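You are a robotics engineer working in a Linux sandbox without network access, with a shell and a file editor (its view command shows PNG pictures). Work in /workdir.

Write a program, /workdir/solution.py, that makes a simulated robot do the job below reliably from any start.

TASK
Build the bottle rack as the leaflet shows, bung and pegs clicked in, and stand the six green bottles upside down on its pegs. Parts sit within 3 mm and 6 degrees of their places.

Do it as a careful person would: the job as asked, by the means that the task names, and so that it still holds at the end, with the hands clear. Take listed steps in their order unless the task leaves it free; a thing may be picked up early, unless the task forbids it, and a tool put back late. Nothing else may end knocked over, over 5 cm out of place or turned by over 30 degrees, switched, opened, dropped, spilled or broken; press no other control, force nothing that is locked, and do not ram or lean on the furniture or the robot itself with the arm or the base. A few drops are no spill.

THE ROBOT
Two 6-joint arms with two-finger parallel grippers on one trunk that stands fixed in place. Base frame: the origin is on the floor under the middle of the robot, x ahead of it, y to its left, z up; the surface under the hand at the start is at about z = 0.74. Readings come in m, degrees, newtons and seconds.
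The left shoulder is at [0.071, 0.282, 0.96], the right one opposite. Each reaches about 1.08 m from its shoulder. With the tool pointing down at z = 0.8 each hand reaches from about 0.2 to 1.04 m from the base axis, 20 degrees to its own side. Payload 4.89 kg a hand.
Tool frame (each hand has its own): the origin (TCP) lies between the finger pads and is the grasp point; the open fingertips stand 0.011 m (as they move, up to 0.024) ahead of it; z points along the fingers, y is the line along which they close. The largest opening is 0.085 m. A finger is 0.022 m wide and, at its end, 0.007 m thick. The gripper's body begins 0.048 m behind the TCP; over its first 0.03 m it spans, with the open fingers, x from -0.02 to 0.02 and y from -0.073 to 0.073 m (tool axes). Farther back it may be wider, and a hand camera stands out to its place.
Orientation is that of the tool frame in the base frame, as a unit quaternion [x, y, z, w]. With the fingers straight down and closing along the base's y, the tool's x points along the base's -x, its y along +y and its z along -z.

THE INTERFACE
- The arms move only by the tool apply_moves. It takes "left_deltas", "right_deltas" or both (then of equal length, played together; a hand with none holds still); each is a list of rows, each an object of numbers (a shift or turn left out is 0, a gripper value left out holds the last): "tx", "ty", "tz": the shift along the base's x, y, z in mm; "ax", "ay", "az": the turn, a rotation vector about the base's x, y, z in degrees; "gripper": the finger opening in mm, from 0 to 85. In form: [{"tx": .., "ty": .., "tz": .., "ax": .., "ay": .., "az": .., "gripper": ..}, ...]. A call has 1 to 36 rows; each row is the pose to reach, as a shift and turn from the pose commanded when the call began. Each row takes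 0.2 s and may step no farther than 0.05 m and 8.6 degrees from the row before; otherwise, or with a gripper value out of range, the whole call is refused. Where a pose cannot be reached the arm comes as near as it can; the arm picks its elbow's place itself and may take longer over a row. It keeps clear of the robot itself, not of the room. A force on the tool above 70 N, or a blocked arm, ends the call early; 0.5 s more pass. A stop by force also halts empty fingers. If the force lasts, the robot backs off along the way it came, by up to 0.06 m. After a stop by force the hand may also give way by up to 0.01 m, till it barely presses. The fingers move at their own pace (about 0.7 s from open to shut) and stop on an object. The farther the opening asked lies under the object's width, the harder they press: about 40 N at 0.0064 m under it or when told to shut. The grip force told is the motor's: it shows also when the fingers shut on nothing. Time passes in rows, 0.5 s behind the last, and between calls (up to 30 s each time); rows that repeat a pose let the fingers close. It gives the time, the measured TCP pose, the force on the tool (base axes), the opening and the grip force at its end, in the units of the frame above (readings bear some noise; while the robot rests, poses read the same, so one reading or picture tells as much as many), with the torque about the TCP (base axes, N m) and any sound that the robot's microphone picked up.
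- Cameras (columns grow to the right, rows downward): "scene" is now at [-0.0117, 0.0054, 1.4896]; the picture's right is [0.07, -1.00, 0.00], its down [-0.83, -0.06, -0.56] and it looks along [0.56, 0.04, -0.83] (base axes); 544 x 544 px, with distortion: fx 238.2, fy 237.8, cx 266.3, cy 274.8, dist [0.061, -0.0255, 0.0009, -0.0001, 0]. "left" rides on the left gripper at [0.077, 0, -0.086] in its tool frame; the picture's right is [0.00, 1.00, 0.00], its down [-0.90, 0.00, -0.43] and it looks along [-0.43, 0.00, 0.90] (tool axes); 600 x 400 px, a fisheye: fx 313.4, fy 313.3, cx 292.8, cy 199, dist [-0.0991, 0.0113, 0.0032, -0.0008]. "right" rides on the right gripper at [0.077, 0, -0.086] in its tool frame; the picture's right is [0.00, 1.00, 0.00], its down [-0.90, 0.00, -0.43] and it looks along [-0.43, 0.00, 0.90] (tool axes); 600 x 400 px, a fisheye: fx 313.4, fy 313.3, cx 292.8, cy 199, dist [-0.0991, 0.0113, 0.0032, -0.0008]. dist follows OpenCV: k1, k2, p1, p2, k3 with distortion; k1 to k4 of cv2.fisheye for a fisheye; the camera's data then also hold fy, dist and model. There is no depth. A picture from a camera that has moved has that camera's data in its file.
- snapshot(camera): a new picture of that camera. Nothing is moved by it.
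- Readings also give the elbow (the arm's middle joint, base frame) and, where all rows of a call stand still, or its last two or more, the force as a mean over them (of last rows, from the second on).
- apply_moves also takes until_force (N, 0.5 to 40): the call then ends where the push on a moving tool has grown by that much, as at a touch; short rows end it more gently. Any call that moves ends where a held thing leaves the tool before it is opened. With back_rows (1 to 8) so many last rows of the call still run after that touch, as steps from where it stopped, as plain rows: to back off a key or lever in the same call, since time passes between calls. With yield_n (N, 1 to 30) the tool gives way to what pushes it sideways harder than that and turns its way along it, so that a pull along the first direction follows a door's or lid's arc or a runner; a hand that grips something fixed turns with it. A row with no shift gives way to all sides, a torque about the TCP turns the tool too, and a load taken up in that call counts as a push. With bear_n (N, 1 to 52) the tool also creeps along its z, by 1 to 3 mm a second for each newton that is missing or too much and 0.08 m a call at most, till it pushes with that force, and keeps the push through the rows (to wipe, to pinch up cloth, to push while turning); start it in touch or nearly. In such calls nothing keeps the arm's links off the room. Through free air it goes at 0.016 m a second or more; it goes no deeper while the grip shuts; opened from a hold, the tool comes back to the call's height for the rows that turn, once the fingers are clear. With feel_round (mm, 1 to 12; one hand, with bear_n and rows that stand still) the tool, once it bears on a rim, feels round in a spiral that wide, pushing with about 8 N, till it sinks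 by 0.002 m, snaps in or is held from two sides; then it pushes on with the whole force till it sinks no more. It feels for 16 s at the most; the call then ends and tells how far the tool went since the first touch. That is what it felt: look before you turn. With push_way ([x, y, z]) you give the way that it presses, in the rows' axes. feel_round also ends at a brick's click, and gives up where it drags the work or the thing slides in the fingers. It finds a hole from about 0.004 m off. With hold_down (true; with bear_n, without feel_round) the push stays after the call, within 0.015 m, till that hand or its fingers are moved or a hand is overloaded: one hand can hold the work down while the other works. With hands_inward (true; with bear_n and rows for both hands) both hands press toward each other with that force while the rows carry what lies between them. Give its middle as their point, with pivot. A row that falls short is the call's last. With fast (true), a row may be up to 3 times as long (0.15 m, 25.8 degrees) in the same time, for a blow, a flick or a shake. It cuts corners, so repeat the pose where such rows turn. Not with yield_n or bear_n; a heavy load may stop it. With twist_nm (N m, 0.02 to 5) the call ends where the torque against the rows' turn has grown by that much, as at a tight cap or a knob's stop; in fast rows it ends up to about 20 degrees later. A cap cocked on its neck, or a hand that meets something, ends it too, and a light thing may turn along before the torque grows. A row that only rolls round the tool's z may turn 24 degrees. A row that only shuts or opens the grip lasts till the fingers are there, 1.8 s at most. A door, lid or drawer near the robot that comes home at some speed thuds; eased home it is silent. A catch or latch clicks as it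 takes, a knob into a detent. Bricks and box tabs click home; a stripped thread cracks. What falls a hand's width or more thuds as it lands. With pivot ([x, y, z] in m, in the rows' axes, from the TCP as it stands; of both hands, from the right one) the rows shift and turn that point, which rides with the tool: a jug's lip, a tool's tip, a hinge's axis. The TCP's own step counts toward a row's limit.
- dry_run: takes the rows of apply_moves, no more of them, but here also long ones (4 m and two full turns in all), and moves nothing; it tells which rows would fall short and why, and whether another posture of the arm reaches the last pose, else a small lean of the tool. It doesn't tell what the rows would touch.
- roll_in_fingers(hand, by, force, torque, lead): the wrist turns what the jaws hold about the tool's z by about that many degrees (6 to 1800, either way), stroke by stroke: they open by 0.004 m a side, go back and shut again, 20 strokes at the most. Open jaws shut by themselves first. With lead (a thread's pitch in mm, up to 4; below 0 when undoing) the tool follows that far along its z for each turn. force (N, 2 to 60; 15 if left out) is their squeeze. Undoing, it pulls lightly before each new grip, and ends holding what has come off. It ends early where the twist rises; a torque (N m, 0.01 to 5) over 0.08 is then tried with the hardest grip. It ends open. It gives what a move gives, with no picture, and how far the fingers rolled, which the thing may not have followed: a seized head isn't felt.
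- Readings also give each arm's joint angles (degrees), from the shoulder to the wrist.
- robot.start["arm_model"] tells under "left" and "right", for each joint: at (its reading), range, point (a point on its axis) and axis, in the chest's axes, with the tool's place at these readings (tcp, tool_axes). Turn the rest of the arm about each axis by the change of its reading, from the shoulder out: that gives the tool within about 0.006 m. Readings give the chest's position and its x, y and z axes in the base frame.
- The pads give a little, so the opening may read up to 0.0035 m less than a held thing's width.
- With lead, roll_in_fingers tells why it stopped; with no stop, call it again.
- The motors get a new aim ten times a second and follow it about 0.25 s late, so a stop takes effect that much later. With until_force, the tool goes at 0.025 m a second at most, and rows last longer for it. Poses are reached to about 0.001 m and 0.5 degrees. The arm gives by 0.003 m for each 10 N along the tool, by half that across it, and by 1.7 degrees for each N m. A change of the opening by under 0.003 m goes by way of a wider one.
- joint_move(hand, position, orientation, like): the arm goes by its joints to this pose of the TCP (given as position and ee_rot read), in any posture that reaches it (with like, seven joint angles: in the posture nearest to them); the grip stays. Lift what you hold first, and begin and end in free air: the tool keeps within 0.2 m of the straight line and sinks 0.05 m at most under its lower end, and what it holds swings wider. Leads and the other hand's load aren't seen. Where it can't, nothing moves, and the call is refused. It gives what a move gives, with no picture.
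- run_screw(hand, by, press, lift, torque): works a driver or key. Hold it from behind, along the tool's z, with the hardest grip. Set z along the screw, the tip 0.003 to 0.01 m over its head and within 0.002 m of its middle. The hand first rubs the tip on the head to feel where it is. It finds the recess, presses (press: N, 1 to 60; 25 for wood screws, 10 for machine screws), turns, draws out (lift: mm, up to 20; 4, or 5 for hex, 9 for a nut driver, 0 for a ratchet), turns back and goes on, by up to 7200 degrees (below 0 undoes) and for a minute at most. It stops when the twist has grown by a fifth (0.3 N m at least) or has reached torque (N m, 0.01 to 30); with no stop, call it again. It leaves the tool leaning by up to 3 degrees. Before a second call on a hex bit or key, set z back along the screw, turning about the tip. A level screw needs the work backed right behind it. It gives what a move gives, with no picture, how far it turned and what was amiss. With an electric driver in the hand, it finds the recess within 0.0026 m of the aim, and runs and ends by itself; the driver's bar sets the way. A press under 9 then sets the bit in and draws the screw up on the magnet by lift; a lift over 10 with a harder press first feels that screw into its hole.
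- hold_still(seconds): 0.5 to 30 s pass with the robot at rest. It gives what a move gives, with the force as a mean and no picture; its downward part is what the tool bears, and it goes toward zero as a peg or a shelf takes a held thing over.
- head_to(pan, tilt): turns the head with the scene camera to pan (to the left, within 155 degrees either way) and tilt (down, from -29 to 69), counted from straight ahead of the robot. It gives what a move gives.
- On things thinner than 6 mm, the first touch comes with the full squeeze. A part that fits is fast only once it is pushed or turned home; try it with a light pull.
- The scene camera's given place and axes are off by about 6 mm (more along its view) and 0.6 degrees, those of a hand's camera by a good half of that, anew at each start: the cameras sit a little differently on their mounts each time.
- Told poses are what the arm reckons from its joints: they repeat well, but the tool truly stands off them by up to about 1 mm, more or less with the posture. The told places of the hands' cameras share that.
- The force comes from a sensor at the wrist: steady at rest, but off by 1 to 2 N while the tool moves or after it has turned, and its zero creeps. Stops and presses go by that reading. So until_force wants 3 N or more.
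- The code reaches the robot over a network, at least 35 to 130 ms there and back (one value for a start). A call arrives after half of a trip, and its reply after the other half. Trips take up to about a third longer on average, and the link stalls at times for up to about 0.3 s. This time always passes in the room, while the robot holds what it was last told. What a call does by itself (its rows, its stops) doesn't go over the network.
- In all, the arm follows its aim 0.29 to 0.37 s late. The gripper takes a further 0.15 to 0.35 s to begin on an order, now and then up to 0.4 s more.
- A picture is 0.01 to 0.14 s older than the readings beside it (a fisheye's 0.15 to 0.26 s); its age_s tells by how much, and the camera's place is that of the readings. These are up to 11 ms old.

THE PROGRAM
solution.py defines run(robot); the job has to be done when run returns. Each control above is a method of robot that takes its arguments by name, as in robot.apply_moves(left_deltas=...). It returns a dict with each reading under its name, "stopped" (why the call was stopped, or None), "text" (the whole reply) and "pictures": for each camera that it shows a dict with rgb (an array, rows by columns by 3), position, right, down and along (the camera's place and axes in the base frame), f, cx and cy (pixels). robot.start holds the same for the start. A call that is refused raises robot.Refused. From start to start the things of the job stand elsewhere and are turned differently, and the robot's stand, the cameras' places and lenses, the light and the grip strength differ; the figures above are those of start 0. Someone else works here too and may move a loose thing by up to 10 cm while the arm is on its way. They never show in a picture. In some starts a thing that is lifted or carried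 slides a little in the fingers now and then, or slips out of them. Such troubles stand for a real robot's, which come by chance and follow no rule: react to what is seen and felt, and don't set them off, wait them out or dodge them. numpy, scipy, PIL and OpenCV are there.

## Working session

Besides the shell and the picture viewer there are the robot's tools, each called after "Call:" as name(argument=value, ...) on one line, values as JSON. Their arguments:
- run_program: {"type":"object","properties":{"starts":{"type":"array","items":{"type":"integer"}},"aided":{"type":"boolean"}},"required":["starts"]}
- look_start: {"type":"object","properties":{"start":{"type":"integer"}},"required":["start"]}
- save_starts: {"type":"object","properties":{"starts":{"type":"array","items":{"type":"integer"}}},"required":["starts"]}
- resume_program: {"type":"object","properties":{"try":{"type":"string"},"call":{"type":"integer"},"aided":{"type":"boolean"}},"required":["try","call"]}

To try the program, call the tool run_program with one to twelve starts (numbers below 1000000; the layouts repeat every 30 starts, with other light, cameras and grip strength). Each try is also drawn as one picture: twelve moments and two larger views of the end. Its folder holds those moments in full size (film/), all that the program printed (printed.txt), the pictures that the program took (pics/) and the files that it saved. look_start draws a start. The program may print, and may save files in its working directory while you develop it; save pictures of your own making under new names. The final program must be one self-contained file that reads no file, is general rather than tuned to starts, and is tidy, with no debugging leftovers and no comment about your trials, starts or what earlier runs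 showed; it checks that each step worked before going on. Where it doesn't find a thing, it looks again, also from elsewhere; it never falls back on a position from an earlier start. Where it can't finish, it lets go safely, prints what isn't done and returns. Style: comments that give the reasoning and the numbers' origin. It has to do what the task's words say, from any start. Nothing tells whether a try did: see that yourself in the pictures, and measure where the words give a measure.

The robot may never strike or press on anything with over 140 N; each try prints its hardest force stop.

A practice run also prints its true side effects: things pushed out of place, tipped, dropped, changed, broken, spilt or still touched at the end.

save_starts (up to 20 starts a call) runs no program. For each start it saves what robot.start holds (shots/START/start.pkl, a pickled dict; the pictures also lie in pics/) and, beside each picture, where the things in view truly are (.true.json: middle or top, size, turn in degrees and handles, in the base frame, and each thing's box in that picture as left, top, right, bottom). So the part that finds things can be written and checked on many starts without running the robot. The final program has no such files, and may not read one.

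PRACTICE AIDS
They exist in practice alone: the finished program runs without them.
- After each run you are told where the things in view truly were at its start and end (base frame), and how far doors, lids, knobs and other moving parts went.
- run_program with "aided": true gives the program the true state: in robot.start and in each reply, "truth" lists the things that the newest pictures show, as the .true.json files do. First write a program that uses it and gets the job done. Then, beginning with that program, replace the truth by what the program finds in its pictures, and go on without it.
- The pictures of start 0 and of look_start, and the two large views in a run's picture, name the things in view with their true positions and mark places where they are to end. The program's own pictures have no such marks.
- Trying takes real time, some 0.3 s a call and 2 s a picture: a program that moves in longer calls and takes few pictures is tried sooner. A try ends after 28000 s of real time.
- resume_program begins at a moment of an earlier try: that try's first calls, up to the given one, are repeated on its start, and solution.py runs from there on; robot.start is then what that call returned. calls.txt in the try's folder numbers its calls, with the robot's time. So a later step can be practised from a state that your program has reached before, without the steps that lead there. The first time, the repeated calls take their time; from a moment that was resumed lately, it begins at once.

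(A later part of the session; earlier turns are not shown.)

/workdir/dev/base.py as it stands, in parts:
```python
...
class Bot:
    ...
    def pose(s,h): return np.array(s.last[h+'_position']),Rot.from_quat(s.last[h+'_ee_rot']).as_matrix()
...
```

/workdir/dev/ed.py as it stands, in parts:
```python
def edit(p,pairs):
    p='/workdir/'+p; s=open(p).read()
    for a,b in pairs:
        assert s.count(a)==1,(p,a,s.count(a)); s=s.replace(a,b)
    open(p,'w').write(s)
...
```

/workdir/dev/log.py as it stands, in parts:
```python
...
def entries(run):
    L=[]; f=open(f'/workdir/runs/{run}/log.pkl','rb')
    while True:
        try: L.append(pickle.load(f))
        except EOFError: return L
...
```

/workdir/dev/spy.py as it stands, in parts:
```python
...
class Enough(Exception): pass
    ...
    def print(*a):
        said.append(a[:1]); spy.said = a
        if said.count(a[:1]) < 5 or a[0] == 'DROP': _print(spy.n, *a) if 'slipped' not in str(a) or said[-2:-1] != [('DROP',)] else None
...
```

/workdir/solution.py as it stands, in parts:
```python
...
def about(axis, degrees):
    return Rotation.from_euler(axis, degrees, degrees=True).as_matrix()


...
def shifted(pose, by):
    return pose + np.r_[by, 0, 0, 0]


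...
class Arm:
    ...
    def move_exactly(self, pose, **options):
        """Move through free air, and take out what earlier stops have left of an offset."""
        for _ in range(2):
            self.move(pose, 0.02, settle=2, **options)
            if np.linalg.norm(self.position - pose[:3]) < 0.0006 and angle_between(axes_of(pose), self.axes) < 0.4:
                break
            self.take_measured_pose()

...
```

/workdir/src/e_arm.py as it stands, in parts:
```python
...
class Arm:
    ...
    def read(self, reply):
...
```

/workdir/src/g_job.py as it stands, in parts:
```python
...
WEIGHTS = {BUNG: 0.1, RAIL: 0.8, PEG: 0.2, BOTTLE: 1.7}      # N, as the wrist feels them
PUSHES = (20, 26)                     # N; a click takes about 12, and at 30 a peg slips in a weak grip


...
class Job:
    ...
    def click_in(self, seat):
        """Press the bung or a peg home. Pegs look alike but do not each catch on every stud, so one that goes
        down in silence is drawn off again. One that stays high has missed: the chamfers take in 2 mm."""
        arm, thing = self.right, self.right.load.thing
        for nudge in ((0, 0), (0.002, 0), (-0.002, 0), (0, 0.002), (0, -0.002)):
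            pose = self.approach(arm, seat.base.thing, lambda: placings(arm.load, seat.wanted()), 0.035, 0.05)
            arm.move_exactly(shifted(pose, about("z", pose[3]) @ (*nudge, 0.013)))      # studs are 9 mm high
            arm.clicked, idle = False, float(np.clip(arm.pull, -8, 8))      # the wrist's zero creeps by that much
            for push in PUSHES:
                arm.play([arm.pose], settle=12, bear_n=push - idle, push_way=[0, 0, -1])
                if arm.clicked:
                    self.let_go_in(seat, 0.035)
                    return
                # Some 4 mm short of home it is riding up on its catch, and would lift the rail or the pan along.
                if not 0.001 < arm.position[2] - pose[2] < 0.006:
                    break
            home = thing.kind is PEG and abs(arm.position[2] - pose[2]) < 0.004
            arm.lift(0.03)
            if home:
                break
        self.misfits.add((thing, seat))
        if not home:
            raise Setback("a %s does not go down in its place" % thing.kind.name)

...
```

```bash
cd /workdir && export OMP_NUM_THREADS=1 && cat > /tmp/bear.py <<'E'
__name__='x'
exec(open('/workdir/dev/log.py').read())
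import glob,os
R=[]
for r in sorted(glob.glob('/workdir/runs/03[89]*/log.pkl')+glob.glob('/workdir/runs/025*/log.pkl')):
    run=r.split('/')[-2]; L=entries(run)
    for n,e in enumerate(L):
        if 'bear_n' in e['kw'] and 'bear_n' not in L[n-1]['kw']:
            a,b=L[n-1]['reply'],e['reply']
            if 'right_position' not in a: continue
            f0=a.get('right_mean force',a['right_wrist_force'])[2]; f1=b['right_wrist_force'][2]
            R.append((e['kw']['bear_n'],f0,f1,(b['right_position'][2]-a['right_position'][2]+0.013)*1000,'snap' in str(b.get('heard')),b['right_finger_gap']*1000,b['right_grip_force']))
R=np.array(R); print(len(R))
np.set_printoptions(precision=1,suppress=True,linewidth=150)
for bn in np.unique(R[:,0]):
  for s in (0,1):
    X=R[(R[:,0]==bn)&(R[:,4]==s)&(R[:,5]>13.3)]
    if len(X): print(bn,s,len(X)); print(np.percentile(X[:,1:],[0,3,16,50,84,97,100],axis=0)); print(np.polyfit(X[:,1],X[:,2],1))
E
python /tmp/bear.py
```

```text
270
15.0 0 90
[[-4.6 13.  -3.2  0.  14.7 21.7]
 [-1.4 13.4 -1.9  0.  14.7 22.4]
 [-0.6 14.1 -1.2  0.  14.8 25.9]
 [-0.1 14.7 -0.5  0.  14.9 29.4]
 [ 0.6 15.4  0.9  0.  15.2 42.7]
 [ 7.7 16.  12.9  0.  15.2 45.1]
 [10.2 16.6 12.9  0.  15.3 45.3]]
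[-0.1 14.8]
15.0 1 129
[[-1.7  9.8 -3.4  1.  14.7 21.3]
 [-1.3 13.4 -2.3  1.  14.7 22. ]
 [-0.7 14.  -1.4  1.  14.8 25.8]
 [-0.2 14.7 -0.5  1.  14.9 28.6]
 [ 0.5 15.5  0.2  1.  15.2 42.5]
 [ 1.1 15.9  0.6  1.  15.4 44.8]
 [ 2.3 16.5  1.3  1.  15.4 45.4]]
[-0.  14.7]
20.0 0 2
[[ -0.9  19.9 -13.8   0.   15.3  33.6]
 [ -0.9  19.9 -13.8   0.   15.3  33.6]
 [ -0.8  20.1 -13.8   0.   15.3  33.6]
 [ -0.7  20.4 -13.7   0.   15.3  33.7]
 [ -0.6  20.7 -13.6   0.   15.3  33.7]
 [ -0.5  20.9 -13.6   0.   15.3  33.7]
 [ -0.5  20.9 -13.6   0.   15.3  33.7]]
[-2.9 18.3]
25.0 0 2
[[ -0.8  22.9 -13.3   0.   15.3  34.3]
 [ -0.8  22.9 -13.3   0.   15.3  34.3]
 [ -0.6  23.1 -13.3   0.   15.3  34.3]
 [ -0.3  23.5 -13.2   0.   15.3  34.5]
 [  0.1  23.9 -13.2   0.   15.3  34.6]
 [  0.2  24.1 -13.2   0.   15.3  34.6]
 [  0.2  24.1 -13.2   0.   15.3  34.6]]
[-1.2 23.2]
30.0 0 10
[[ -0.8  29.2 -14.3   0.   15.   33.2]
 [ -0.8  29.3 -14.3   0.   15.   33.3]
 [ -0.6  29.5 -14.3   0.   15.   33.4]
 [  0.1  29.8 -13.7   0.   15.   33.7]
 [  0.4  30.5 -13.4   0.   15.3  33.9]
 [  0.7  30.7 -13.3   0.   15.3  34.2]
 [  0.7  30.8 -13.3   0.   15.3  34.3]]
[ 0.7 29.9]
```

```bash
cd /workdir && export OMP_NUM_THREADS=1 && cat > /tmp/bear.py <<'E'
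__name__='x'
exec(open('/workdir/dev/log.py').read())
import glob,os
R=[]
for r in sorted(glob.glob('/workdir/runs/0*/log.pkl')):
    run=r.split('/')[-2]
    try: L=entries(run)
    except Exception as ex: continue
    for n,e in enumerate(L):
        if 'kw' in e and 'bear_n' in e['kw'] and 'bear_n' not in L[n-1]['kw']:
            a,b=L[n-1]['reply'],e['reply']
            if 'right_position' not in a: continue
            f0=a.get('right_mean force',a['right_wrist_force'])[2]; f1=b['right_wrist_force'][2]
            k=next((k for k in range(n-1,0,-1) if 'camera' in L[k]['kw']),None)
            if k is None: continue
            h=L[k-1]['reply']
            if 'right_position' not in h: continue
            fh=h.get('right_mean force',h['right_wrist_force'])[2]
            row=(e['kw']['bear_n'],fh,f0,f1,(b['right_position'][2]-a['right_position'][2]+0.013)*1000,'snap' in str(b.get('heard')),b['right_finger_gap']*1000,b['right_grip_force'])
            R.append(row)
            if abs(f0)>2.2 or abs(fh)>2.2: print(run,n,np.round(row,1))
R=np.array(R); print(len(R)); np.set_printoptions(precision=1,suppress=True,linewidth=150)
print(np.percentile(R,[0,1,3,16,50,84,97,99,100],axis=0))
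E
python /tmp/bear.py
```

```text
018_start11 106 [15.  -2.6 -2.  15.9 -1.7  0.  14.8 41.8]
025_start48 87 [15.   2.5  1.7 13.6  6.7  0.  15.2 38.9]
025_start48 99 [15.   1.6  2.5 16.6  0.6  0.  14.7 39.1]
038_start66 24 [15.  -2.4 -2.2 16.3 -0.7  1.  12.9 33.1]
038_start68 47 [15.   2.9  3.4 14.1  4.2  0.  12.7 39.7]
038_start68 53 [15.   2.8  2.8 14.2  5.   0.  12.7 39.9]
038_start68 58 [15.   2.7  3.4 10.9  2.5  0.  12.7 39.8]
038_start68 75 [15.   3.1  2.8 13.8  0.3  1.  12.7 39.7]
039_start4 168 [15.   1.8  2.3 14.7  0.7  1.  15.3 33.5]
039_start4 180 [15.   4.6  4.  15.   3.8  0.  15.  33.3]
039_start4 197 [15.   3.3  9.5 13.  12.5  0.  15.  33.8]
039_start4 203 [15.   3.2 10.2 14.  12.9  0.  15.  33.9]
039_start4 209 [15.   2.7  7.4 13.2 12.7  0.  15.  34. ]
039_start4 215 [15.   2.6  7.4 13.  12.9  0.  15.  33.5]
039_start4 221 [15.   3.3  8.4 15.  12.9  0.  15.  33.9]
039_start78 89 [15.  -4.6 -4.4 14.9 -1.   0.  14.9 27.9]
039_start78 95 [15.  -4.6 -4.6 14.9 -0.6  0.  14.9 28.1]
389
[[ 15.   -4.6  -4.6   9.8 -14.3   0.   12.7  19.3]
 [ 15.   -2.1  -2.   12.9 -13.8   0.   12.7  21.3]
 [ 15.   -1.5  -1.2  13.3 -13.3   0.   12.7  21.8]
 [ 15.   -0.8  -0.6  14.   -1.3   0.   14.7  25.5]
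 [ 15.   -0.3  -0.1  14.8  -0.4   1.   14.9  32.1]
 [ 15.    0.3   0.4  15.6   0.3   1.   15.2  41.7]
 [ 21.8   1.8   2.1  21.6   5.5   1.   15.3  44.8]
 [ 30.    3.1   7.4  29.8  12.7   1.   15.4  45.1]
 [ 30.    4.6  10.2  30.8  12.9   1.   15.4  45.4]]
```

```bash
cd /workdir && export OMP_NUM_THREADS=1 && python - <<'E'
exec(open('dev/ed.py').read())
edit('src/g_job.py',[("""PUSHES = (20, 26)                     # N; a click takes about 12, and at 30 a peg slips in a weak grip
""","""PUSHES = (18, 24)                     # N; a click takes about 12, and a weak grip holds a peg up to 25
"""),
("""            arm.move_exactly(shifted(pose, about("z", pose[3]) @ (*nudge, 0.013)))      # studs are 9 mm high
            arm.clicked, idle = False, float(np.clip(arm.pull, -8, 8))      # the wrist's zero creeps by that much
""","""            arm.clicked, idle = False, float(np.clip(arm.pull, -6, 6))      # the wrist's zero creeps by that much
            arm.move_exactly(shifted(pose, about("z", pose[3]) @ (*nudge, 0.013)))      # studs are 9 mm high
""")])
E
sh dev/build.sh; awk 'length>120' solution.py; grep -n "def click_in" -A 28 solution.py; timeout 550 python dev/smoke.py 3 | tail -5
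```

```text
built
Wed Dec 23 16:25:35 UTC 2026
1522:    def click_in(self, seat):
1523-        """Press the bung or a peg home. Pegs look alike but do not each catch on every stud, so one that goes
1524-        down in silence is drawn off again. One that stays high has missed: the chamfers take in 2 mm."""
1525-        arm, thing = self.right, self.right.load.thing
1526-        for nudge in ((0, 0), (0.002, 0), (-0.002, 0), (0, 0.002), (0, -0.002)):
1527-            pose = self.approach(arm, seat.base.thing, lambda: placings(arm.load, seat.wanted()), 0.035, 0.05)
1528-            arm.clicked, idle = False, float(np.clip(arm.pull, -6, 6))      # the wrist's zero creeps by that much
1529-            arm.move_exactly(shifted(pose, about("z", pose[3]) @ (*nudge, 0.013)))      # studs are 9 mm high
1530-            for push in PUSHES:
1531-                arm.play([arm.pose], settle=12, bear_n=push - idle, push_way=[0, 0, -1])
1532-                if arm.clicked:
1533-                    self.let_go_in(seat, 0.035)
1534-                    return
1535-                # Some 4 mm short of home it is riding up on its catch, and would lift the rail or the pan along.
1536-                if not 0.001 < arm.position[2] - pose[2] < 0.006:
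1537-                    break
1538-            home = thing.kind is PEG and abs(arm.position[2] - pose[2]) < 0.004
1539-            arm.lift(0.03)
1540-            if home:
1541-                break
1542-        self.misfits.add((thing, seat))
1543-        if not home:
1544-            raise Setback("a %s does not go down in its place" % thing.kind.name)
1545-
1546-    def let_go_in(self, seat, opening):
1547-        seat.thing = self.right.load.thing
1548-        self.right.release(opening)
1549-        seat.thing.become(seat.wanted())
1550-        self.right.lift(0.05, settle=1)
3 0 OK  bad 1 time 611 calls 310 pics 60 cpu 13 minroom 0.0176 rail 29
      280 BAD posture left [ 0.45  0.35  0.9  -0.   30.   -0.  ] 0.638 False
```

```bash
cd /workdir && cp -r src /tmp/src_v10 && cp solution.py /tmp/solution_v10.py; grep -c "dev only" solution.py
```

```text
0
```

Call:
run_program(starts=[190,191,192,193,194,195,196,197,198,199,200,201])

```text
start 190: the program ran to its end; ended at 798 s after 361 calls; force stops 0; side effects: none; picture: runs/046_start190/film.png
truly, at the start (base frame, m): drip pan middle [0.732, -0.024, 0.749], turned -91.0 degrees; peg rail middle [0.685, -0.248, 0.755], turned 0.0 degrees; peg rail middle [0.685, -0.324, 0.755], turned 0.0 degrees; stubby beer bottle middle [0.813, 0.391, 0.819], turned 100.0 degrees; stubby beer bottle middle [0.6, 0.273, 0.819], turned 52.0 degrees; stubby beer bottle middle [0.658, 0.401, 0.819], turned 75.0 degrees; stubby beer bottle middle [0.563, -0.065, 0.815], turned 160.0 degrees; stubby beer bottle middle [0.526, 0.071, 0.815], turned -115.0 degrees; stubby beer bottle middle [0.78, 0.209, 0.819], turned 23.0 degrees; drain bung middle [0.898, -0.39, 0.752], turned 77.0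 degrees; bottle peg middle [0.653, -0.4, 0.784], turned -100.0 degrees; bottle peg middle [0.58, -0.486, 0.78], turned 93.0 degrees; bottle peg middle [0.68, -0.532, 0.78], turned 57.0 degrees; bottle peg middle [0.581, -0.146, 0.78], turned -23.0 degrees; bottle peg middle [0.932, -0.328, 0.78], turned 142.0 degrees; bottle peg middle [0.574, -0.423, 0.784], turned 175.0 degrees
truly, at the end (base frame, m): drip pan middle [0.732, -0.021, 0.749], turned -91.0 degrees; peg rail middle [0.783, -0.022, 0.755], turned 89.0 degrees; peg rail middle [0.679, -0.02, 0.755], turned 89.0 degrees; stubby beer bottle middle [0.679, -0.019, 0.846], turned 108.0 degrees; stubby beer bottle middle [0.679, 0.072, 0.846], turned 138.0 degrees; stubby beer bottle middle [0.678, -0.111, 0.846], turned 134.0 degrees; stubby beer bottle middle [0.784, 0.071, 0.846], turned 19.0 degrees; stubby beer bottle middle [0.783, -0.021, 0.846], turned -65.0 degrees; stubby beer bottle middle [0.781, -0.113, 0.846], turned 166.0 degrees; drain bung middle [0.731, -0.067, 0.757], turned 67.0 degrees; bottle peg middle [0.678, -0.111, 0.798], turned -91.0 degrees; bottle peg middle [0.679, -0.019, 0.798], turned 83.0 degrees; bottle peg middle [0.681, 0.073, 0.798], turned 86.0 degrees; bottle peg middle [0.782, -0.114, 0.798], turned -73.0 degrees; bottle peg middle [0.783, -0.022, 0.798], turned 161.0 degrees; bottle peg middle [0.785, 0.07, 0.798], turned -135.0 degrees
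The rack is built and holds the six bottles.

start 191: the program ran to its end; ended at 770 s after 364 calls; force stops 0; side effects: none; picture: runs/046_start191/film.png
truly, at the start (base frame, m): drip pan middle [0.556, 0.014, 0.749], turned 180.0 degrees; peg rail middle [0.535, -0.148, 0.755], turned 0.0 degrees; peg rail middle [0.535, -0.224, 0.755], turned 0.0 degrees; stubby beer bottle middle [0.41, 0.33, 0.819], turned 75.0 degrees; stubby beer bottle middle [0.676, 0.211, 0.815], turned 179.0 degrees; stubby beer bottle middle [0.611, 0.452, 0.819], turned -71.0 degrees; stubby beer bottle middle [0.491, 0.443, 0.819], turned 125.0 degrees; stubby beer bottle middle [0.518, 0.214, 0.815], turned -11.0 degrees; stubby beer bottle middle [0.598, 0.369, 0.819], turned 83.0 degrees; drain bung middle [0.763, -0.227, 0.752], turned -23.0 degrees; bottle peg middle [0.507, -0.41, 0.78], turned -3.0 degrees; bottle peg middle [0.425, -0.467, 0.78], turned -137.0 degrees; bottle peg middle [0.355, -0.329, 0.78], turned -26.0 degrees; bottle peg middle [0.561, -0.337, 0.784], turned -45.0 degrees; bottle peg middle [0.617, -0.453, 0.78], turned 26.0 degrees; bottle peg middle [0.856, -0.234, 0.78], turned -90.0 degrees
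truly, at the end (base frame, m): drip pan middle [0.552, 0.013, 0.749], turned 179.0 degrees; peg rail middle [0.551, -0.038, 0.755], turned -1.0 degrees; peg rail middle [0.552, 0.065, 0.755], turned -1.0 degrees; stubby beer bottle middle [0.458, -0.036, 0.846], turned 153.0 degrees; stubby beer bottle middle [0.551, -0.039, 0.846], turned 4.0 degrees; stubby beer bottle middle [0.46, 0.066, 0.846], turned -60.0 degrees; stubby beer bottle middle [0.552, 0.065, 0.846], turned 43.0 degrees; stubby beer bottle middle [0.642, -0.04, 0.846], turned -156.0 degrees; stubby beer bottle middle [0.644, 0.064, 0.846], turned 91.0 degrees; drain bung middle [0.506, 0.014, 0.757], turned -15.0 degrees; bottle peg middle [0.553, 0.065, 0.798], turned -158.0 degrees; bottle peg middle [0.645, 0.064, 0.798], turned 59.0 degrees; bottle peg middle [0.459, -0.037, 0.798], turned -26.0 degrees; bottle peg middle [0.551, -0.038, 0.798], turned 45.0 degrees; bottle peg middle [0.643, -0.04, 0.798], turned -112.0 degrees; parts tray middle [0.537, 0.4, 0.746], turned -91.0 degrees
The rack is built and holds the six bottles.

start 192: the program ran to its end; ended at 801 s after 373 calls; force stops 0; side effects: none; picture: runs/046_start192/film.png
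truly, at the start (base frame, m): drip pan middle [0.62, 0.086, 0.749], turned -88.0 degrees; peg rail middle [0.585, -0.148, 0.755], turned 0.0 degrees; peg rail middle [0.585, -0.224, 0.755], turned 0.0 degrees; stubby beer bottle middle [0.447, 0.484, 0.819], turned 151.0 degrees; stubby beer bottle middle [0.436, 0.386, 0.819], turned 40.0 degrees; stubby beer bottle middle [0.558, 0.502, 0.819], turned 86.0 degrees; stubby beer bottle middle [0.449, 0.119, 0.815], turned 80.0 degrees; stubby beer bottle middle [0.56, 0.345, 0.819], turned -107.0 degrees; stubby beer bottle middle [0.678, 0.364, 0.819], turned -4.0 degrees; drain bung middle [0.796, -0.372, 0.752], turned -72.0 degrees; bottle peg middle [0.463, -0.46, 0.78], turned -134.0 degrees; bottle peg middle [0.397, -0.191, 0.78], turned -130.0 degrees; bottle peg middle [0.448, -0.073, 0.78], turned -68.0 degrees; bottle peg middle [0.593, -0.29, 0.784], turned -168.0 degrees; bottle peg middle [0.462, -0.337, 0.784], turned 88.0 degrees; bottle peg middle [0.616, -0.437, 0.78], turned -75.0 degrees
truly, at the end (base frame, m): drip pan middle [0.621, 0.087, 0.749], turned -88.0 degrees; peg rail middle [0.673, 0.088, 0.755], turned 92.0 degrees; peg rail middle [0.57, 0.086, 0.755], turned -89.0 degrees; stubby beer bottle middle [0.572, -0.007, 0.846], turned 48.0 degrees; stubby beer bottle middle [0.568, 0.178, 0.846], turned 126.0 degrees; stubby beer bottle middle [0.57, 0.086, 0.846], turned 126.0 degrees; stubby beer bottle middle [0.669, 0.18, 0.846], turned 101.0 degrees; stubby beer bottle middle [0.672, 0.089, 0.846], turned -42.0 degrees; stubby beer bottle middle [0.675, -0.003, 0.846], turned -144.0 degrees; drain bung middle [0.623, 0.041, 0.757], turned -51.0 degrees; bottle peg middle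 [0.568, 0.178, 0.798], turned -153.0 degrees; bottle peg middle [0.673, 0.088, 0.798], turned -128.0 degrees; bottle peg middle [0.671, 0.18, 0.798], turned -75.0 degrees; bottle peg middle [0.676, -0.004, 0.798], turned -153.0 degrees; bottle peg middle [0.57, 0.086, 0.798], turned 99.0 degrees; bottle peg middle [0.572, -0.006, 0.798], turned -56.0 degrees
Setback: a rail is not where it was seen.
Setback: the right hand's load slipped out.
The rack is built and holds the six bottles.

start 193: the program ran to its end; ended at 821 s after 389 calls; force stops 0; side effects: none; picture: runs/046_start193/film.png
truly, at the start (base frame, m): drip pan middle [0.589, -0.067, 0.749], turned -96.0 degrees; peg rail middle [0.535, -0.298, 0.755], turned 0.0 degrees; peg rail middle [0.535, -0.374, 0.755], turned 0.0 degrees; stubby beer bottle middle [0.405, 0.356, 0.819], turned 133.0 degrees; stubby beer bottle middle [0.387, 0.013, 0.815], turned -174.0 degrees; stubby beer bottle middle [0.4, 0.253, 0.819], turned -163.0 degrees; stubby beer bottle middle [0.522, 0.174, 0.819], turned 164.0 degrees; stubby beer bottle middle [0.629, 0.276, 0.819], turned -128.0 degrees; stubby beer bottle middle [0.616, 0.177, 0.819], turned 25.0 degrees; drain bung middle [0.763, -0.527, 0.752], turned -141.0 degrees; bottle peg middle [0.355, -0.254, 0.78], turned -62.0 degrees; bottle peg middle [0.584, -0.464, 0.784], turned -61.0 degrees; bottle peg middle [0.513, -0.46, 0.784], turned 115.0 degrees; bottle peg middle [0.423, -0.164, 0.78], turned -54.0 degrees; bottle peg middle [0.804, -0.407, 0.78], turned -71.0 degrees; bottle peg middle [0.678, -0.488, 0.784], turned -55.0 degrees
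truly, at the end (base frame, m): drip pan middle [0.59, -0.064, 0.749], turned -96.0 degrees; peg rail middle [0.642, -0.069, 0.755], turned 84.0 degrees; peg rail middle [0.538, -0.058, 0.755], turned 84.0 degrees; stubby beer bottle middle [0.529, -0.15, 0.846], turned 20.0 degrees; stubby beer bottle middle [0.65, 0.023, 0.846], turned -13.0 degrees; stubby beer bottle middle [0.538, -0.058, 0.846], turned 16.0 degrees; stubby beer bottle middle [0.631, -0.161, 0.846], turned 29.0 degrees; stubby beer bottle middle [0.547, 0.034, 0.846], turned -44.0 degrees; stubby beer bottle middle [0.641, -0.07, 0.846], turned 165.0 degrees; drain bung middle [0.585, -0.11, 0.757], turned -127.0 degrees; bottle peg middle [0.529, -0.15, 0.798], turned -8.0 degrees; bottle peg middle [0.642, -0.069, 0.798], turned -45.0 degrees; bottle peg middle [0.651, 0.022, 0.798], turned 139.0 degrees; bottle peg middle [0.632, -0.161, 0.798], turned -60.0 degrees; bottle peg middle [0.539, -0.058, 0.798], turned -47.0 degrees; bottle peg middle [0.548, 0.033, 0.798], turned -31.0 degrees
Setback: the left hand's load slipped out.
The rack is built and holds the six bottles.

start 194: the program ran to its end; ended at 845 s after 370 calls; force stops 0; side effects: none; picture: runs/046_start194/film.png
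truly, at the start (base frame, m): drip pan middle [0.639, 0.081, 0.749], turned 77.0 degrees; peg rail middle [0.635, -0.148, 0.755], turned 0.0 degrees; peg rail middle [0.635, -0.224, 0.755], turned 0.0 degrees; stubby beer bottle middle [0.46, 0.239, 0.815], turned 3.0 degrees; stubby beer bottle middle [0.712, 0.517, 0.819], turned 11.0 degrees; stubby beer bottle middle [0.631, 0.471, 0.819], turned -15.0 degrees; stubby beer bottle middle [0.63, 0.382, 0.819], turned 81.0 degrees; stubby beer bottle middle [0.49, 0.467, 0.819], turned -85.0 degrees; stubby beer bottle middle [0.726, 0.402, 0.819], turned 170.0 degrees; drain bung middle [0.553, -0.418, 0.752], turned 99.0 degrees; bottle peg middle [0.598, -0.418, 0.78], turned -1.0 degrees; bottle peg middle [0.817, -0.197, 0.78], turned -15.0 degrees; bottle peg middle [0.884, -0.286, 0.78], turned 130.0 degrees; bottle peg middle [0.514, -0.333, 0.784], turned 151.0 degrees; bottle peg middle [0.9, -0.223, 0.78], turned 122.0 degrees; bottle peg middle [0.657, -0.297, 0.784], turned -126.0 degrees
truly, at the end (base frame, m): drip pan middle [0.639, 0.084, 0.749], turned 77.0 degrees; peg rail middle [0.588, 0.095, 0.755], turned 77.0 degrees; peg rail middle [0.69, 0.073, 0.755], turned 77.0 degrees; stubby beer bottle middle [0.607, 0.184, 0.846], turned -166.0 degrees; stubby beer bottle middle [0.669, -0.017, 0.846], turned -175.0 degrees; stubby beer bottle middle [0.709, 0.163, 0.846], turned 152.0 degrees; stubby beer bottle middle [0.587, 0.096, 0.846], turned 117.0 degrees; stubby beer bottle middle [0.69, 0.072, 0.846], turned -12.0 degrees; stubby beer bottle middle [0.568, 0.005, 0.846], turned 30.0 degrees; bottle peg middle [0.67, -0.017, 0.798], turned 11.0 degrees; bottle peg middle [0.588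, 0.095, 0.798], turned -7.0 degrees; bottle peg middle [0.71, 0.162, 0.798], turned 146.0 degrees; bottle peg middle [0.568, 0.005, 0.798], turned 158.0 degrees; bottle peg middle [0.69, 0.073, 0.798], turned 79.0 degrees; bottle peg middle [0.608, 0.185, 0.798], turned -109.0 degrees; parts tray middle [0.627, 0.432, 0.746], turned -84.0 degrees
Setback: the right hand's load slipped out.
Setback: a rail is not where it was seen.
The rack is built and holds the six bottles.

start 195: the program ran to its end; ended at 732 s after 340 calls; force stops 0; side effects: none; picture: runs/046_start195/film.png
truly, at the start (base frame, m): drip pan middle [0.678, 0.028, 0.749], turned -14.0 degrees; peg rail middle [0.685, -0.198, 0.755], turned 0.0 degrees; peg rail middle [0.685, -0.274, 0.755], turned 0.0 degrees; stubby beer bottle middle [0.559, 0.309, 0.819], turned 43.0 degrees; stubby beer bottle middle [0.769, 0.429, 0.819], turned 97.0 degrees; stubby beer bottle middle [0.674, 0.371, 0.819], turned -74.0 degrees; stubby beer bottle middle [0.653, 0.247, 0.819], turned -57.0 degrees; stubby beer bottle middle [0.819, 0.354, 0.819], turned 178.0 degrees; stubby beer bottle middle [0.754, 0.241, 0.819], turned -52.0 degrees; drain bung middle [0.809, -0.142, 0.752], turned 34.0 degrees; bottle peg middle [0.493, -0.151, 0.78], turned 121.0 degrees; bottle peg middle [0.589, -0.353, 0.784], turned -177.0 degrees; bottle peg middle [0.679, -0.337, 0.784], turned 28.0 degrees; bottle peg middle [0.663, -0.523, 0.78], turned 86.0 degrees; bottle peg middle [0.628, -0.462, 0.78], turned 165.0 degrees; bottle peg middle [0.992, -0.211, 0.78], turned 28.0 degrees
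truly, at the end (base frame, m): drip pan middle [0.676, 0.029, 0.749], turned -14.0 degrees; peg rail middle [0.688, 0.08, 0.755], turned -14.0 degrees; peg rail middle [0.663, -0.021, 0.755], turned 166.0 degrees; stubby beer bottle middle [0.598, 0.102, 0.846], turned 154.0 degrees; stubby beer bottle middle [0.573, 0.001, 0.846], turned 99.0 degrees; stubby beer bottle middle [0.752, -0.043, 0.846], turned -88.0 degrees; stubby beer bottle middle [0.777, 0.059, 0.846], turned -118.0 degrees; stubby beer bottle middle [0.662, -0.02, 0.846], turned 23.0 degrees; stubby beer bottle middle [0.688, 0.08, 0.846], turned -121.0 degrees; drain bung middle [0.721, 0.018, 0.757], turned 50.0 degrees; bottle peg middle [0.599, 0.102, 0.798], turned 126.0 degrees; bottle peg middle [0.688, 0.08, 0.798], turned -161.0 degrees; bottle peg middle [0.778, 0.058, 0.798], turned 44.0 degrees; bottle peg middle [0.753, -0.043, 0.798], turned 100.0 degrees; bottle peg middle [0.663, -0.021, 0.798], turned -176.0 degrees; bottle peg middle [0.574, 0.001, 0.798], turned 24.0 degrees
The rack is built and holds the six bottles.

start 196: the program ran to its end; ended at 775 s after 347 calls; force stops 0; side effects: none; picture: runs/046_start196/film.png
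truly, at the start (base frame, m): drip pan middle [0.575, 0.055, 0.749], turned -98.0 degrees; peg rail middle [0.535, -0.198, 0.755], turned 0.0 degrees; peg rail middle [0.535, -0.274, 0.755], turned 0.0 degrees; stubby beer bottle middle [0.403, 0.175, 0.815], turned -108.0 degrees; stubby beer bottle middle [0.464, 0.314, 0.819], turned -90.0 degrees; stubby beer bottle middle [0.662, 0.479, 0.819], turned 85.0 degrees; stubby beer bottle middle [0.387, 0.0, 0.815], turned 153.0 degrees; stubby beer bottle middle [0.448, 0.468, 0.819], turned -110.0 degrees; stubby beer bottle middle [0.53, 0.432, 0.819], turned 104.0 degrees; drain bung middle [0.431, -0.401, 0.756], turned -147.0 degrees; bottle peg middle [0.419, -0.113, 0.78], turned -174.0 degrees; bottle peg middle [0.73, -0.442, 0.78], turned -124.0 degrees; bottle peg middle [0.794, -0.29, 0.78], turned 84.0 degrees; bottle peg middle [0.514, -0.504, 0.78], turned -44.0 degrees; bottle peg middle [0.609, -0.515, 0.78], turned -20.0 degrees; bottle peg middle [0.484, -0.401, 0.784], turned 75.0 degrees
truly, at the end (base frame, m): drip pan middle [0.576, 0.057, 0.749], turned -97.0 degrees; peg rail middle [0.628, 0.051, 0.755], turned 83.0 degrees; peg rail middle [0.524, 0.065, 0.755], turned 83.0 degrees; stubby beer bottle middle [0.628, 0.052, 0.846], turned -70.0 degrees; stubby beer bottle middle [0.615, -0.04, 0.846], turned -79.0 degrees; stubby beer bottle middle [0.512, -0.026, 0.846], turned 118.0 degrees; stubby beer bottle middle [0.64, 0.143, 0.846], turned 18.0 degrees; stubby beer bottle middle [0.523, 0.065, 0.846], turned -57.0 degrees; stubby beer bottle middle [0.536, 0.156, 0.846], turned 97.0 degrees; drain bung middle [0.57, 0.012, 0.757], turned -124.0 degrees; bottle peg middle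 [0.616, -0.04, 0.798], turned 180.0 degrees; bottle peg middle [0.628, 0.051, 0.798], turned -102.0 degrees; bottle peg middle [0.64, 0.142, 0.798], turned 97.0 degrees; bottle peg middle [0.513, -0.027, 0.798], turned -10.0 degrees; bottle peg middle [0.524, 0.065, 0.798], turned -27.0 degrees; bottle peg middle [0.536, 0.156, 0.798], turned 99.0 degrees
The rack is built and holds the six bottles.

start 197: the program ran to its end; ended at 768 s after 354 calls; force stops 0; side effects: none; picture: runs/046_start197/film.png
truly, at the start (base frame, m): drip pan middle [0.649, 0.097, 0.749], turned -83.0 degrees; peg rail middle [0.635, -0.148, 0.755], turned 0.0 degrees; peg rail middle [0.635, -0.224, 0.755], turned 0.0 degrees; stubby beer bottle middle [0.502, 0.475, 0.819], turned -171.0 degrees; stubby beer bottle middle [0.472, 0.192, 0.815], turned 114.0 degrees; stubby beer bottle middle [0.602, 0.504, 0.819], turned 109.0 degrees; stubby beer bottle middle [0.648, 0.338, 0.819], turned -70.0 degrees; stubby beer bottle middle [0.766, 0.501, 0.819], turned -54.0 degrees; stubby beer bottle middle [0.736, 0.329, 0.819], turned -71.0 degrees; drain bung middle [0.844, -0.169, 0.752], turned 132.0 degrees; bottle peg middle [0.488, 0.104, 0.78], turned -75.0 degrees; bottle peg middle [0.629, -0.432, 0.78], turned -106.0 degrees; bottle peg middle [0.436, -0.229, 0.78], turned -117.0 degrees; bottle peg middle [0.716, -0.406, 0.78], turned -167.0 degrees; bottle peg middle [0.502, -0.297, 0.784], turned -130.0 degrees; bottle peg middle [0.968, -0.217, 0.78], turned 121.0 degrees
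truly, at the end (base frame, m): drip pan middle [0.649, 0.098, 0.749], turned -82.0 degrees; peg rail middle [0.701, 0.104, 0.755], turned 98.0 degrees; peg rail middle [0.598, 0.091, 0.755], turned 98.0 degrees; stubby beer bottle middle [0.585, 0.182, 0.846], turned 18.0 degrees; stubby beer bottle middle [0.688, 0.195, 0.846], turned 83.0 degrees; stubby beer bottle middle [0.597, 0.09, 0.846], turned 109.0 degrees; stubby beer bottle middle [0.7, 0.103, 0.846], turned -71.0 degrees; stubby beer bottle middle [0.609, 0.0, 0.846], turned -90.0 degrees; stubby beer bottle middle [0.713, 0.012, 0.846], turned -70.0 degrees; drain bung middle [0.655, 0.052, 0.757], turned 140.0 degrees; bottle peg middle [0.713, 0.013, 0.798], turned -98.0 degrees; bottle peg middle [0.598, 0.091, 0.798], turned -88.0 degrees; bottle peg middle [0.689, 0.196, 0.798], turned -110.0 degrees; bottle peg middle [0.61, 0.0, 0.798], turned -149.0 degrees; bottle peg middle [0.701, 0.104, 0.798], turned -123.0 degrees; bottle peg middle [0.585, 0.182, 0.798], turned 139.0 degrees
Setback: something is in the way of the right hand.
The rack is built and holds the six bottles.

start 198: the program ran to its end; ended at 749 s after 347 calls; force stops 0; side effects: none; picture: runs/046_start198/film.png
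truly, at the start (base frame, m): drip pan middle [0.533, 0.044, 0.749], turned 2.0 degrees; peg rail middle [0.535, -0.198, 0.755], turned 0.0 degrees; peg rail middle [0.535, -0.274, 0.755], turned 0.0 degrees; stubby beer bottle middle [0.414, 0.395, 0.819], turned -89.0 degrees; stubby beer bottle middle [0.415, 0.285, 0.819], turned -89.0 degrees; stubby beer bottle middle [0.55, 0.406, 0.819], turned -152.0 degrees; stubby beer bottle middle [0.509, 0.286, 0.819], turned -89.0 degrees; stubby beer bottle middle [0.664, 0.381, 0.819], turned 64.0 degrees; stubby beer bottle middle [0.603, 0.288, 0.819], turned -89.0 degrees; drain bung middle [0.438, -0.107, 0.752], turned 169.0 degrees; bottle peg middle [0.619, -0.461, 0.78], turned 13.0 degrees; bottle peg middle [0.522, -0.469, 0.78], turned 103.0 degrees; bottle peg middle [0.557, -0.109, 0.78], turned 93.0 degrees; bottle peg middle [0.828, -0.213, 0.78], turned -104.0 degrees; bottle peg middle [0.811, -0.299, 0.78], turned -115.0 degrees; bottle peg middle [0.346, -0.297, 0.78], turned -68.0 degrees
truly, at the end (base frame, m): drip pan middle [0.532, 0.043, 0.749], turned 2.0 degrees; peg rail middle [0.529, 0.095, 0.755], turned 2.0 degrees; peg rail middle [0.533, -0.009, 0.755], turned 2.0 degrees; stubby beer bottle middle [0.44, -0.013, 0.846], turned -112.0 degrees; stubby beer bottle middle [0.437, 0.09, 0.846], turned -54.0 degrees; stubby beer bottle middle [0.532, -0.01, 0.846], turned -6.0 degrees; stubby beer bottle middle [0.62, 0.098, 0.846], turned -79.0 degrees; stubby beer bottle middle [0.624, -0.006, 0.846], turned 138.0 degrees; stubby beer bottle middle [0.528, 0.095, 0.846], turned -79.0 degrees; drain bung middle [0.578, 0.045, 0.757], turned 171.0 degrees; bottle peg middle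 [0.441, -0.013, 0.798], turned 44.0 degrees; bottle peg middle [0.533, -0.009, 0.798], turned 125.0 degrees; bottle peg middle [0.621, 0.098, 0.798], turned 95.0 degrees; bottle peg middle [0.437, 0.091, 0.798], turned -93.0 degrees; bottle peg middle [0.529, 0.095, 0.798], turned -94.0 degrees; bottle peg middle [0.625, -0.006, 0.798], turned 9.0 degrees
The rack is built and holds the six bottles.

start 199: the program ran to its end; ended at 745 s after 331 calls; force stops 0; side effects: none; picture: runs/046_start199/film.png
truly, at the start (base frame, m): drip pan middle [0.627, 0.07, 0.749], turned -179.0 degrees; peg rail middle [0.658, -0.12, 0.755], turned 2.0 degrees; peg rail middle [0.796, -0.432, 0.751], turned -15.0 degrees; stubby beer bottle middle [0.699, 0.422, 0.819], turned -141.0 degrees; stubby beer bottle middle [0.754, 0.338, 0.819], turned -172.0 degrees; stubby beer bottle middle [0.779, 0.232, 0.815], turned -35.0 degrees; stubby beer bottle middle [0.645, 0.305, 0.819], turned 126.0 degrees; stubby beer bottle middle [0.815, 0.443, 0.819], turned -139.0 degrees; stubby beer bottle middle [0.514, 0.229, 0.815], turned -119.0 degrees; drain bung middle [0.668, -0.257, 0.756], turned 11.0 degrees; bottle peg middle [0.678, -0.202, 0.784], turned -10.0 degrees; bottle peg middle [0.59, -0.205, 0.784], turned -71.0 degrees; bottle peg middle [0.766, -0.202, 0.784], turned 140.0 degrees; bottle peg middle [0.528, -0.268, 0.784], turned -124.0 degrees; bottle peg middle [0.878, -0.307, 0.78], turned 139.0 degrees; bottle peg middle [0.995, -0.15, 0.78], turned 20.0 degrees
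truly, at the end (base frame, m): drip pan middle [0.625, 0.068, 0.749], turned -179.0 degrees; peg rail middle [0.626, 0.016, 0.755], turned 1.0 degrees; peg rail middle [0.623, 0.12, 0.755], turned 1.0 degrees; stubby beer bottle middle [0.623, 0.12, 0.846], turned -49.0 degrees; stubby beer bottle middle [0.716, 0.122, 0.846], turned -22.0 degrees; stubby beer bottle middle [0.625, 0.015, 0.846], turned -138.0 degrees; stubby beer bottle middle [0.535, 0.014, 0.846], turned 65.0 degrees; stubby beer bottle middle [0.531, 0.117, 0.846], turned 9.0 degrees; stubby beer bottle middle [0.717, 0.017, 0.846], turned -51.0 degrees; drain bung middle [0.579, 0.067, 0.757], turned -28.0 degrees; bottle peg middle [0.534, 0.014, 0.798], turned 2.0 degrees; bottle peg middle [0.626, 0.016, 0.798], turned -60.0 degrees; bottle peg middle [0.718, 0.018, 0.798], turned 151.0 degrees; bottle peg middle [0.531, 0.118, 0.798], turned -101.0 degrees; bottle peg middle [0.623, 0.12, 0.798], turned 163.0 degrees; bottle peg middle [0.715, 0.122, 0.798], turned 31.0 degrees
The rack is built and holds the six bottles.

start 200: the program ran to its end; ended at 739 s after 331 calls; force stops 0; side effects: none; picture: runs/046_start200/film.png
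truly, at the start (base frame, m): drip pan middle [0.74, -0.019, 0.749], turned -85.0 degrees; peg rail middle [0.685, -0.248, 0.755], turned 0.0 degrees; peg rail middle [0.685, -0.324, 0.755], turned 0.0 degrees; stubby beer bottle middle [0.563, 0.111, 0.815], turned 96.0 degrees; stubby beer bottle middle [0.539, -0.001, 0.815], turned 121.0 degrees; stubby beer bottle middle [0.534, 0.249, 0.819], turned 6.0 degrees; stubby beer bottle middle [0.668, 0.254, 0.819], turned -158.0 degrees; stubby beer bottle middle [0.617, 0.406, 0.819], turned 66.0 degrees; stubby beer bottle middle [0.784, 0.29, 0.819], turned 98.0 degrees; drain bung middle [0.711, -0.395, 0.756], turned 129.0 degrees; bottle peg middle [0.539, -0.425, 0.784], turned 10.0 degrees; bottle peg middle [0.84, -0.546, 0.78], turned 48.0 degrees; bottle peg middle [0.641, -0.419, 0.784], turned -33.0 degrees; bottle peg middle [0.641, -0.539, 0.78], turned 72.0 degrees; bottle peg middle [0.535, -0.115, 0.78], turned 88.0 degrees; bottle peg middle [0.774, -0.576, 0.78], turned 53.0 degrees
truly, at the end (base frame, m): drip pan middle [0.74, -0.018, 0.749], turned -84.0 degrees; peg rail middle [0.792, -0.012, 0.755], turned 96.0 degrees; peg rail middle [0.688, -0.023, 0.755], turned 96.0 degrees; stubby beer bottle middle [0.791, -0.012, 0.846], turned 109.0 degrees; stubby beer bottle middle [0.782, 0.079, 0.846], turned 56.0 degrees; stubby beer bottle middle [0.687, -0.023, 0.846], turned -160.0 degrees; stubby beer bottle middle [0.8, -0.104, 0.846], turned 3.0 degrees; stubby beer bottle middle [0.696, -0.114, 0.846], turned 149.0 degrees; stubby beer bottle middle [0.678, 0.069, 0.846], turned 89.0 degrees; drain bung middle [0.745, -0.064, 0.757], turned 143.0 degrees; bottle peg middle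 [0.801, -0.104, 0.798], turned 27.0 degrees; bottle peg middle [0.688, -0.023, 0.798], turned 66.0 degrees; bottle peg middle [0.783, 0.079, 0.798], turned -7.0 degrees; bottle peg middle [0.697, -0.114, 0.798], turned 98.0 degrees; bottle peg middle [0.792, -0.012, 0.798], turned 84.0 degrees; bottle peg middle [0.679, 0.069, 0.798], turned 109.0 degrees
The rack is built and holds the six bottles.

start 201: the program ran to its end; ended at 738 s after 324 calls; force stops 0; side effects: none; picture: runs/046_start201/film.png
truly, at the start (base frame, m): drip pan middle [0.598, 0.027, 0.749], turned -87.0 degrees; peg rail middle [0.585, -0.198, 0.755], turned 0.0 degrees; peg rail middle [0.585, -0.274, 0.755], turned 0.0 degrees; stubby beer bottle middle [0.449, 0.426, 0.819], turned -64.0 degrees; stubby beer bottle middle [0.692, 0.236, 0.819], turned 172.0 degrees; stubby beer bottle middle [0.584, 0.257, 0.819], turned 177.0 degrees; stubby beer bottle middle [0.45, 0.341, 0.819], turned -9.0 degrees; stubby beer bottle middle [0.632, 0.377, 0.819], turned -116.0 degrees; stubby beer bottle middle [0.418, 0.026, 0.815], turned 125.0 degrees; drain bung middle [0.64, -0.519, 0.752], turned -45.0 degrees; bottle peg middle [0.518, -0.518, 0.78], turned -106.0 degrees; bottle peg middle [0.514, -0.401, 0.784], turned 142.0 degrees; bottle peg middle [0.444, -0.398, 0.784], turned -119.0 degrees; bottle peg middle [0.44, -0.1, 0.78], turned -170.0 degrees; bottle peg middle [0.692, -0.487, 0.78], turned -91.0 degrees; bottle peg middle [0.684, -0.352, 0.784], turned 58.0 degrees
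truly, at the end (base frame, m): drip pan middle [0.598, 0.027, 0.749], turned -87.0 degrees; peg rail middle [0.546, 0.024, 0.755], turned 93.0 degrees; peg rail middle [0.651, 0.029, 0.755], turned 93.0 degrees; stubby beer bottle middle [0.551, -0.068, 0.846], turned -64.0 degrees; stubby beer bottle middle [0.651, 0.029, 0.846], turned 31.0 degrees; stubby beer bottle middle [0.656, -0.064, 0.846], turned 22.0 degrees; stubby beer bottle middle [0.54, 0.115, 0.846], turned -148.0 degrees; stubby beer bottle middle [0.545, 0.024, 0.846], turned -32.0 degrees; stubby beer bottle middle [0.644, 0.121, 0.846], turned 58.0 degrees; drain bung middle [0.601, -0.019, 0.757], turned -32.0 degrees; bottle peg middle [0.552, -0.068, 0.798], turned -82.0 degrees; bottle peg middle [0.651, 0.029, 0.798], turned 164.0 degrees; bottle peg middle [0.541, 0.116, 0.798], turned -75.0 degrees; bottle peg middle [0.656, -0.063, 0.798], turned -177.0 degrees; bottle peg middle [0.546, 0.024, 0.798], turned -58.0 degrees; bottle peg middle [0.645, 0.121, 0.798], turned 80.0 degrees
The rack is built and holds the six bottles.
```

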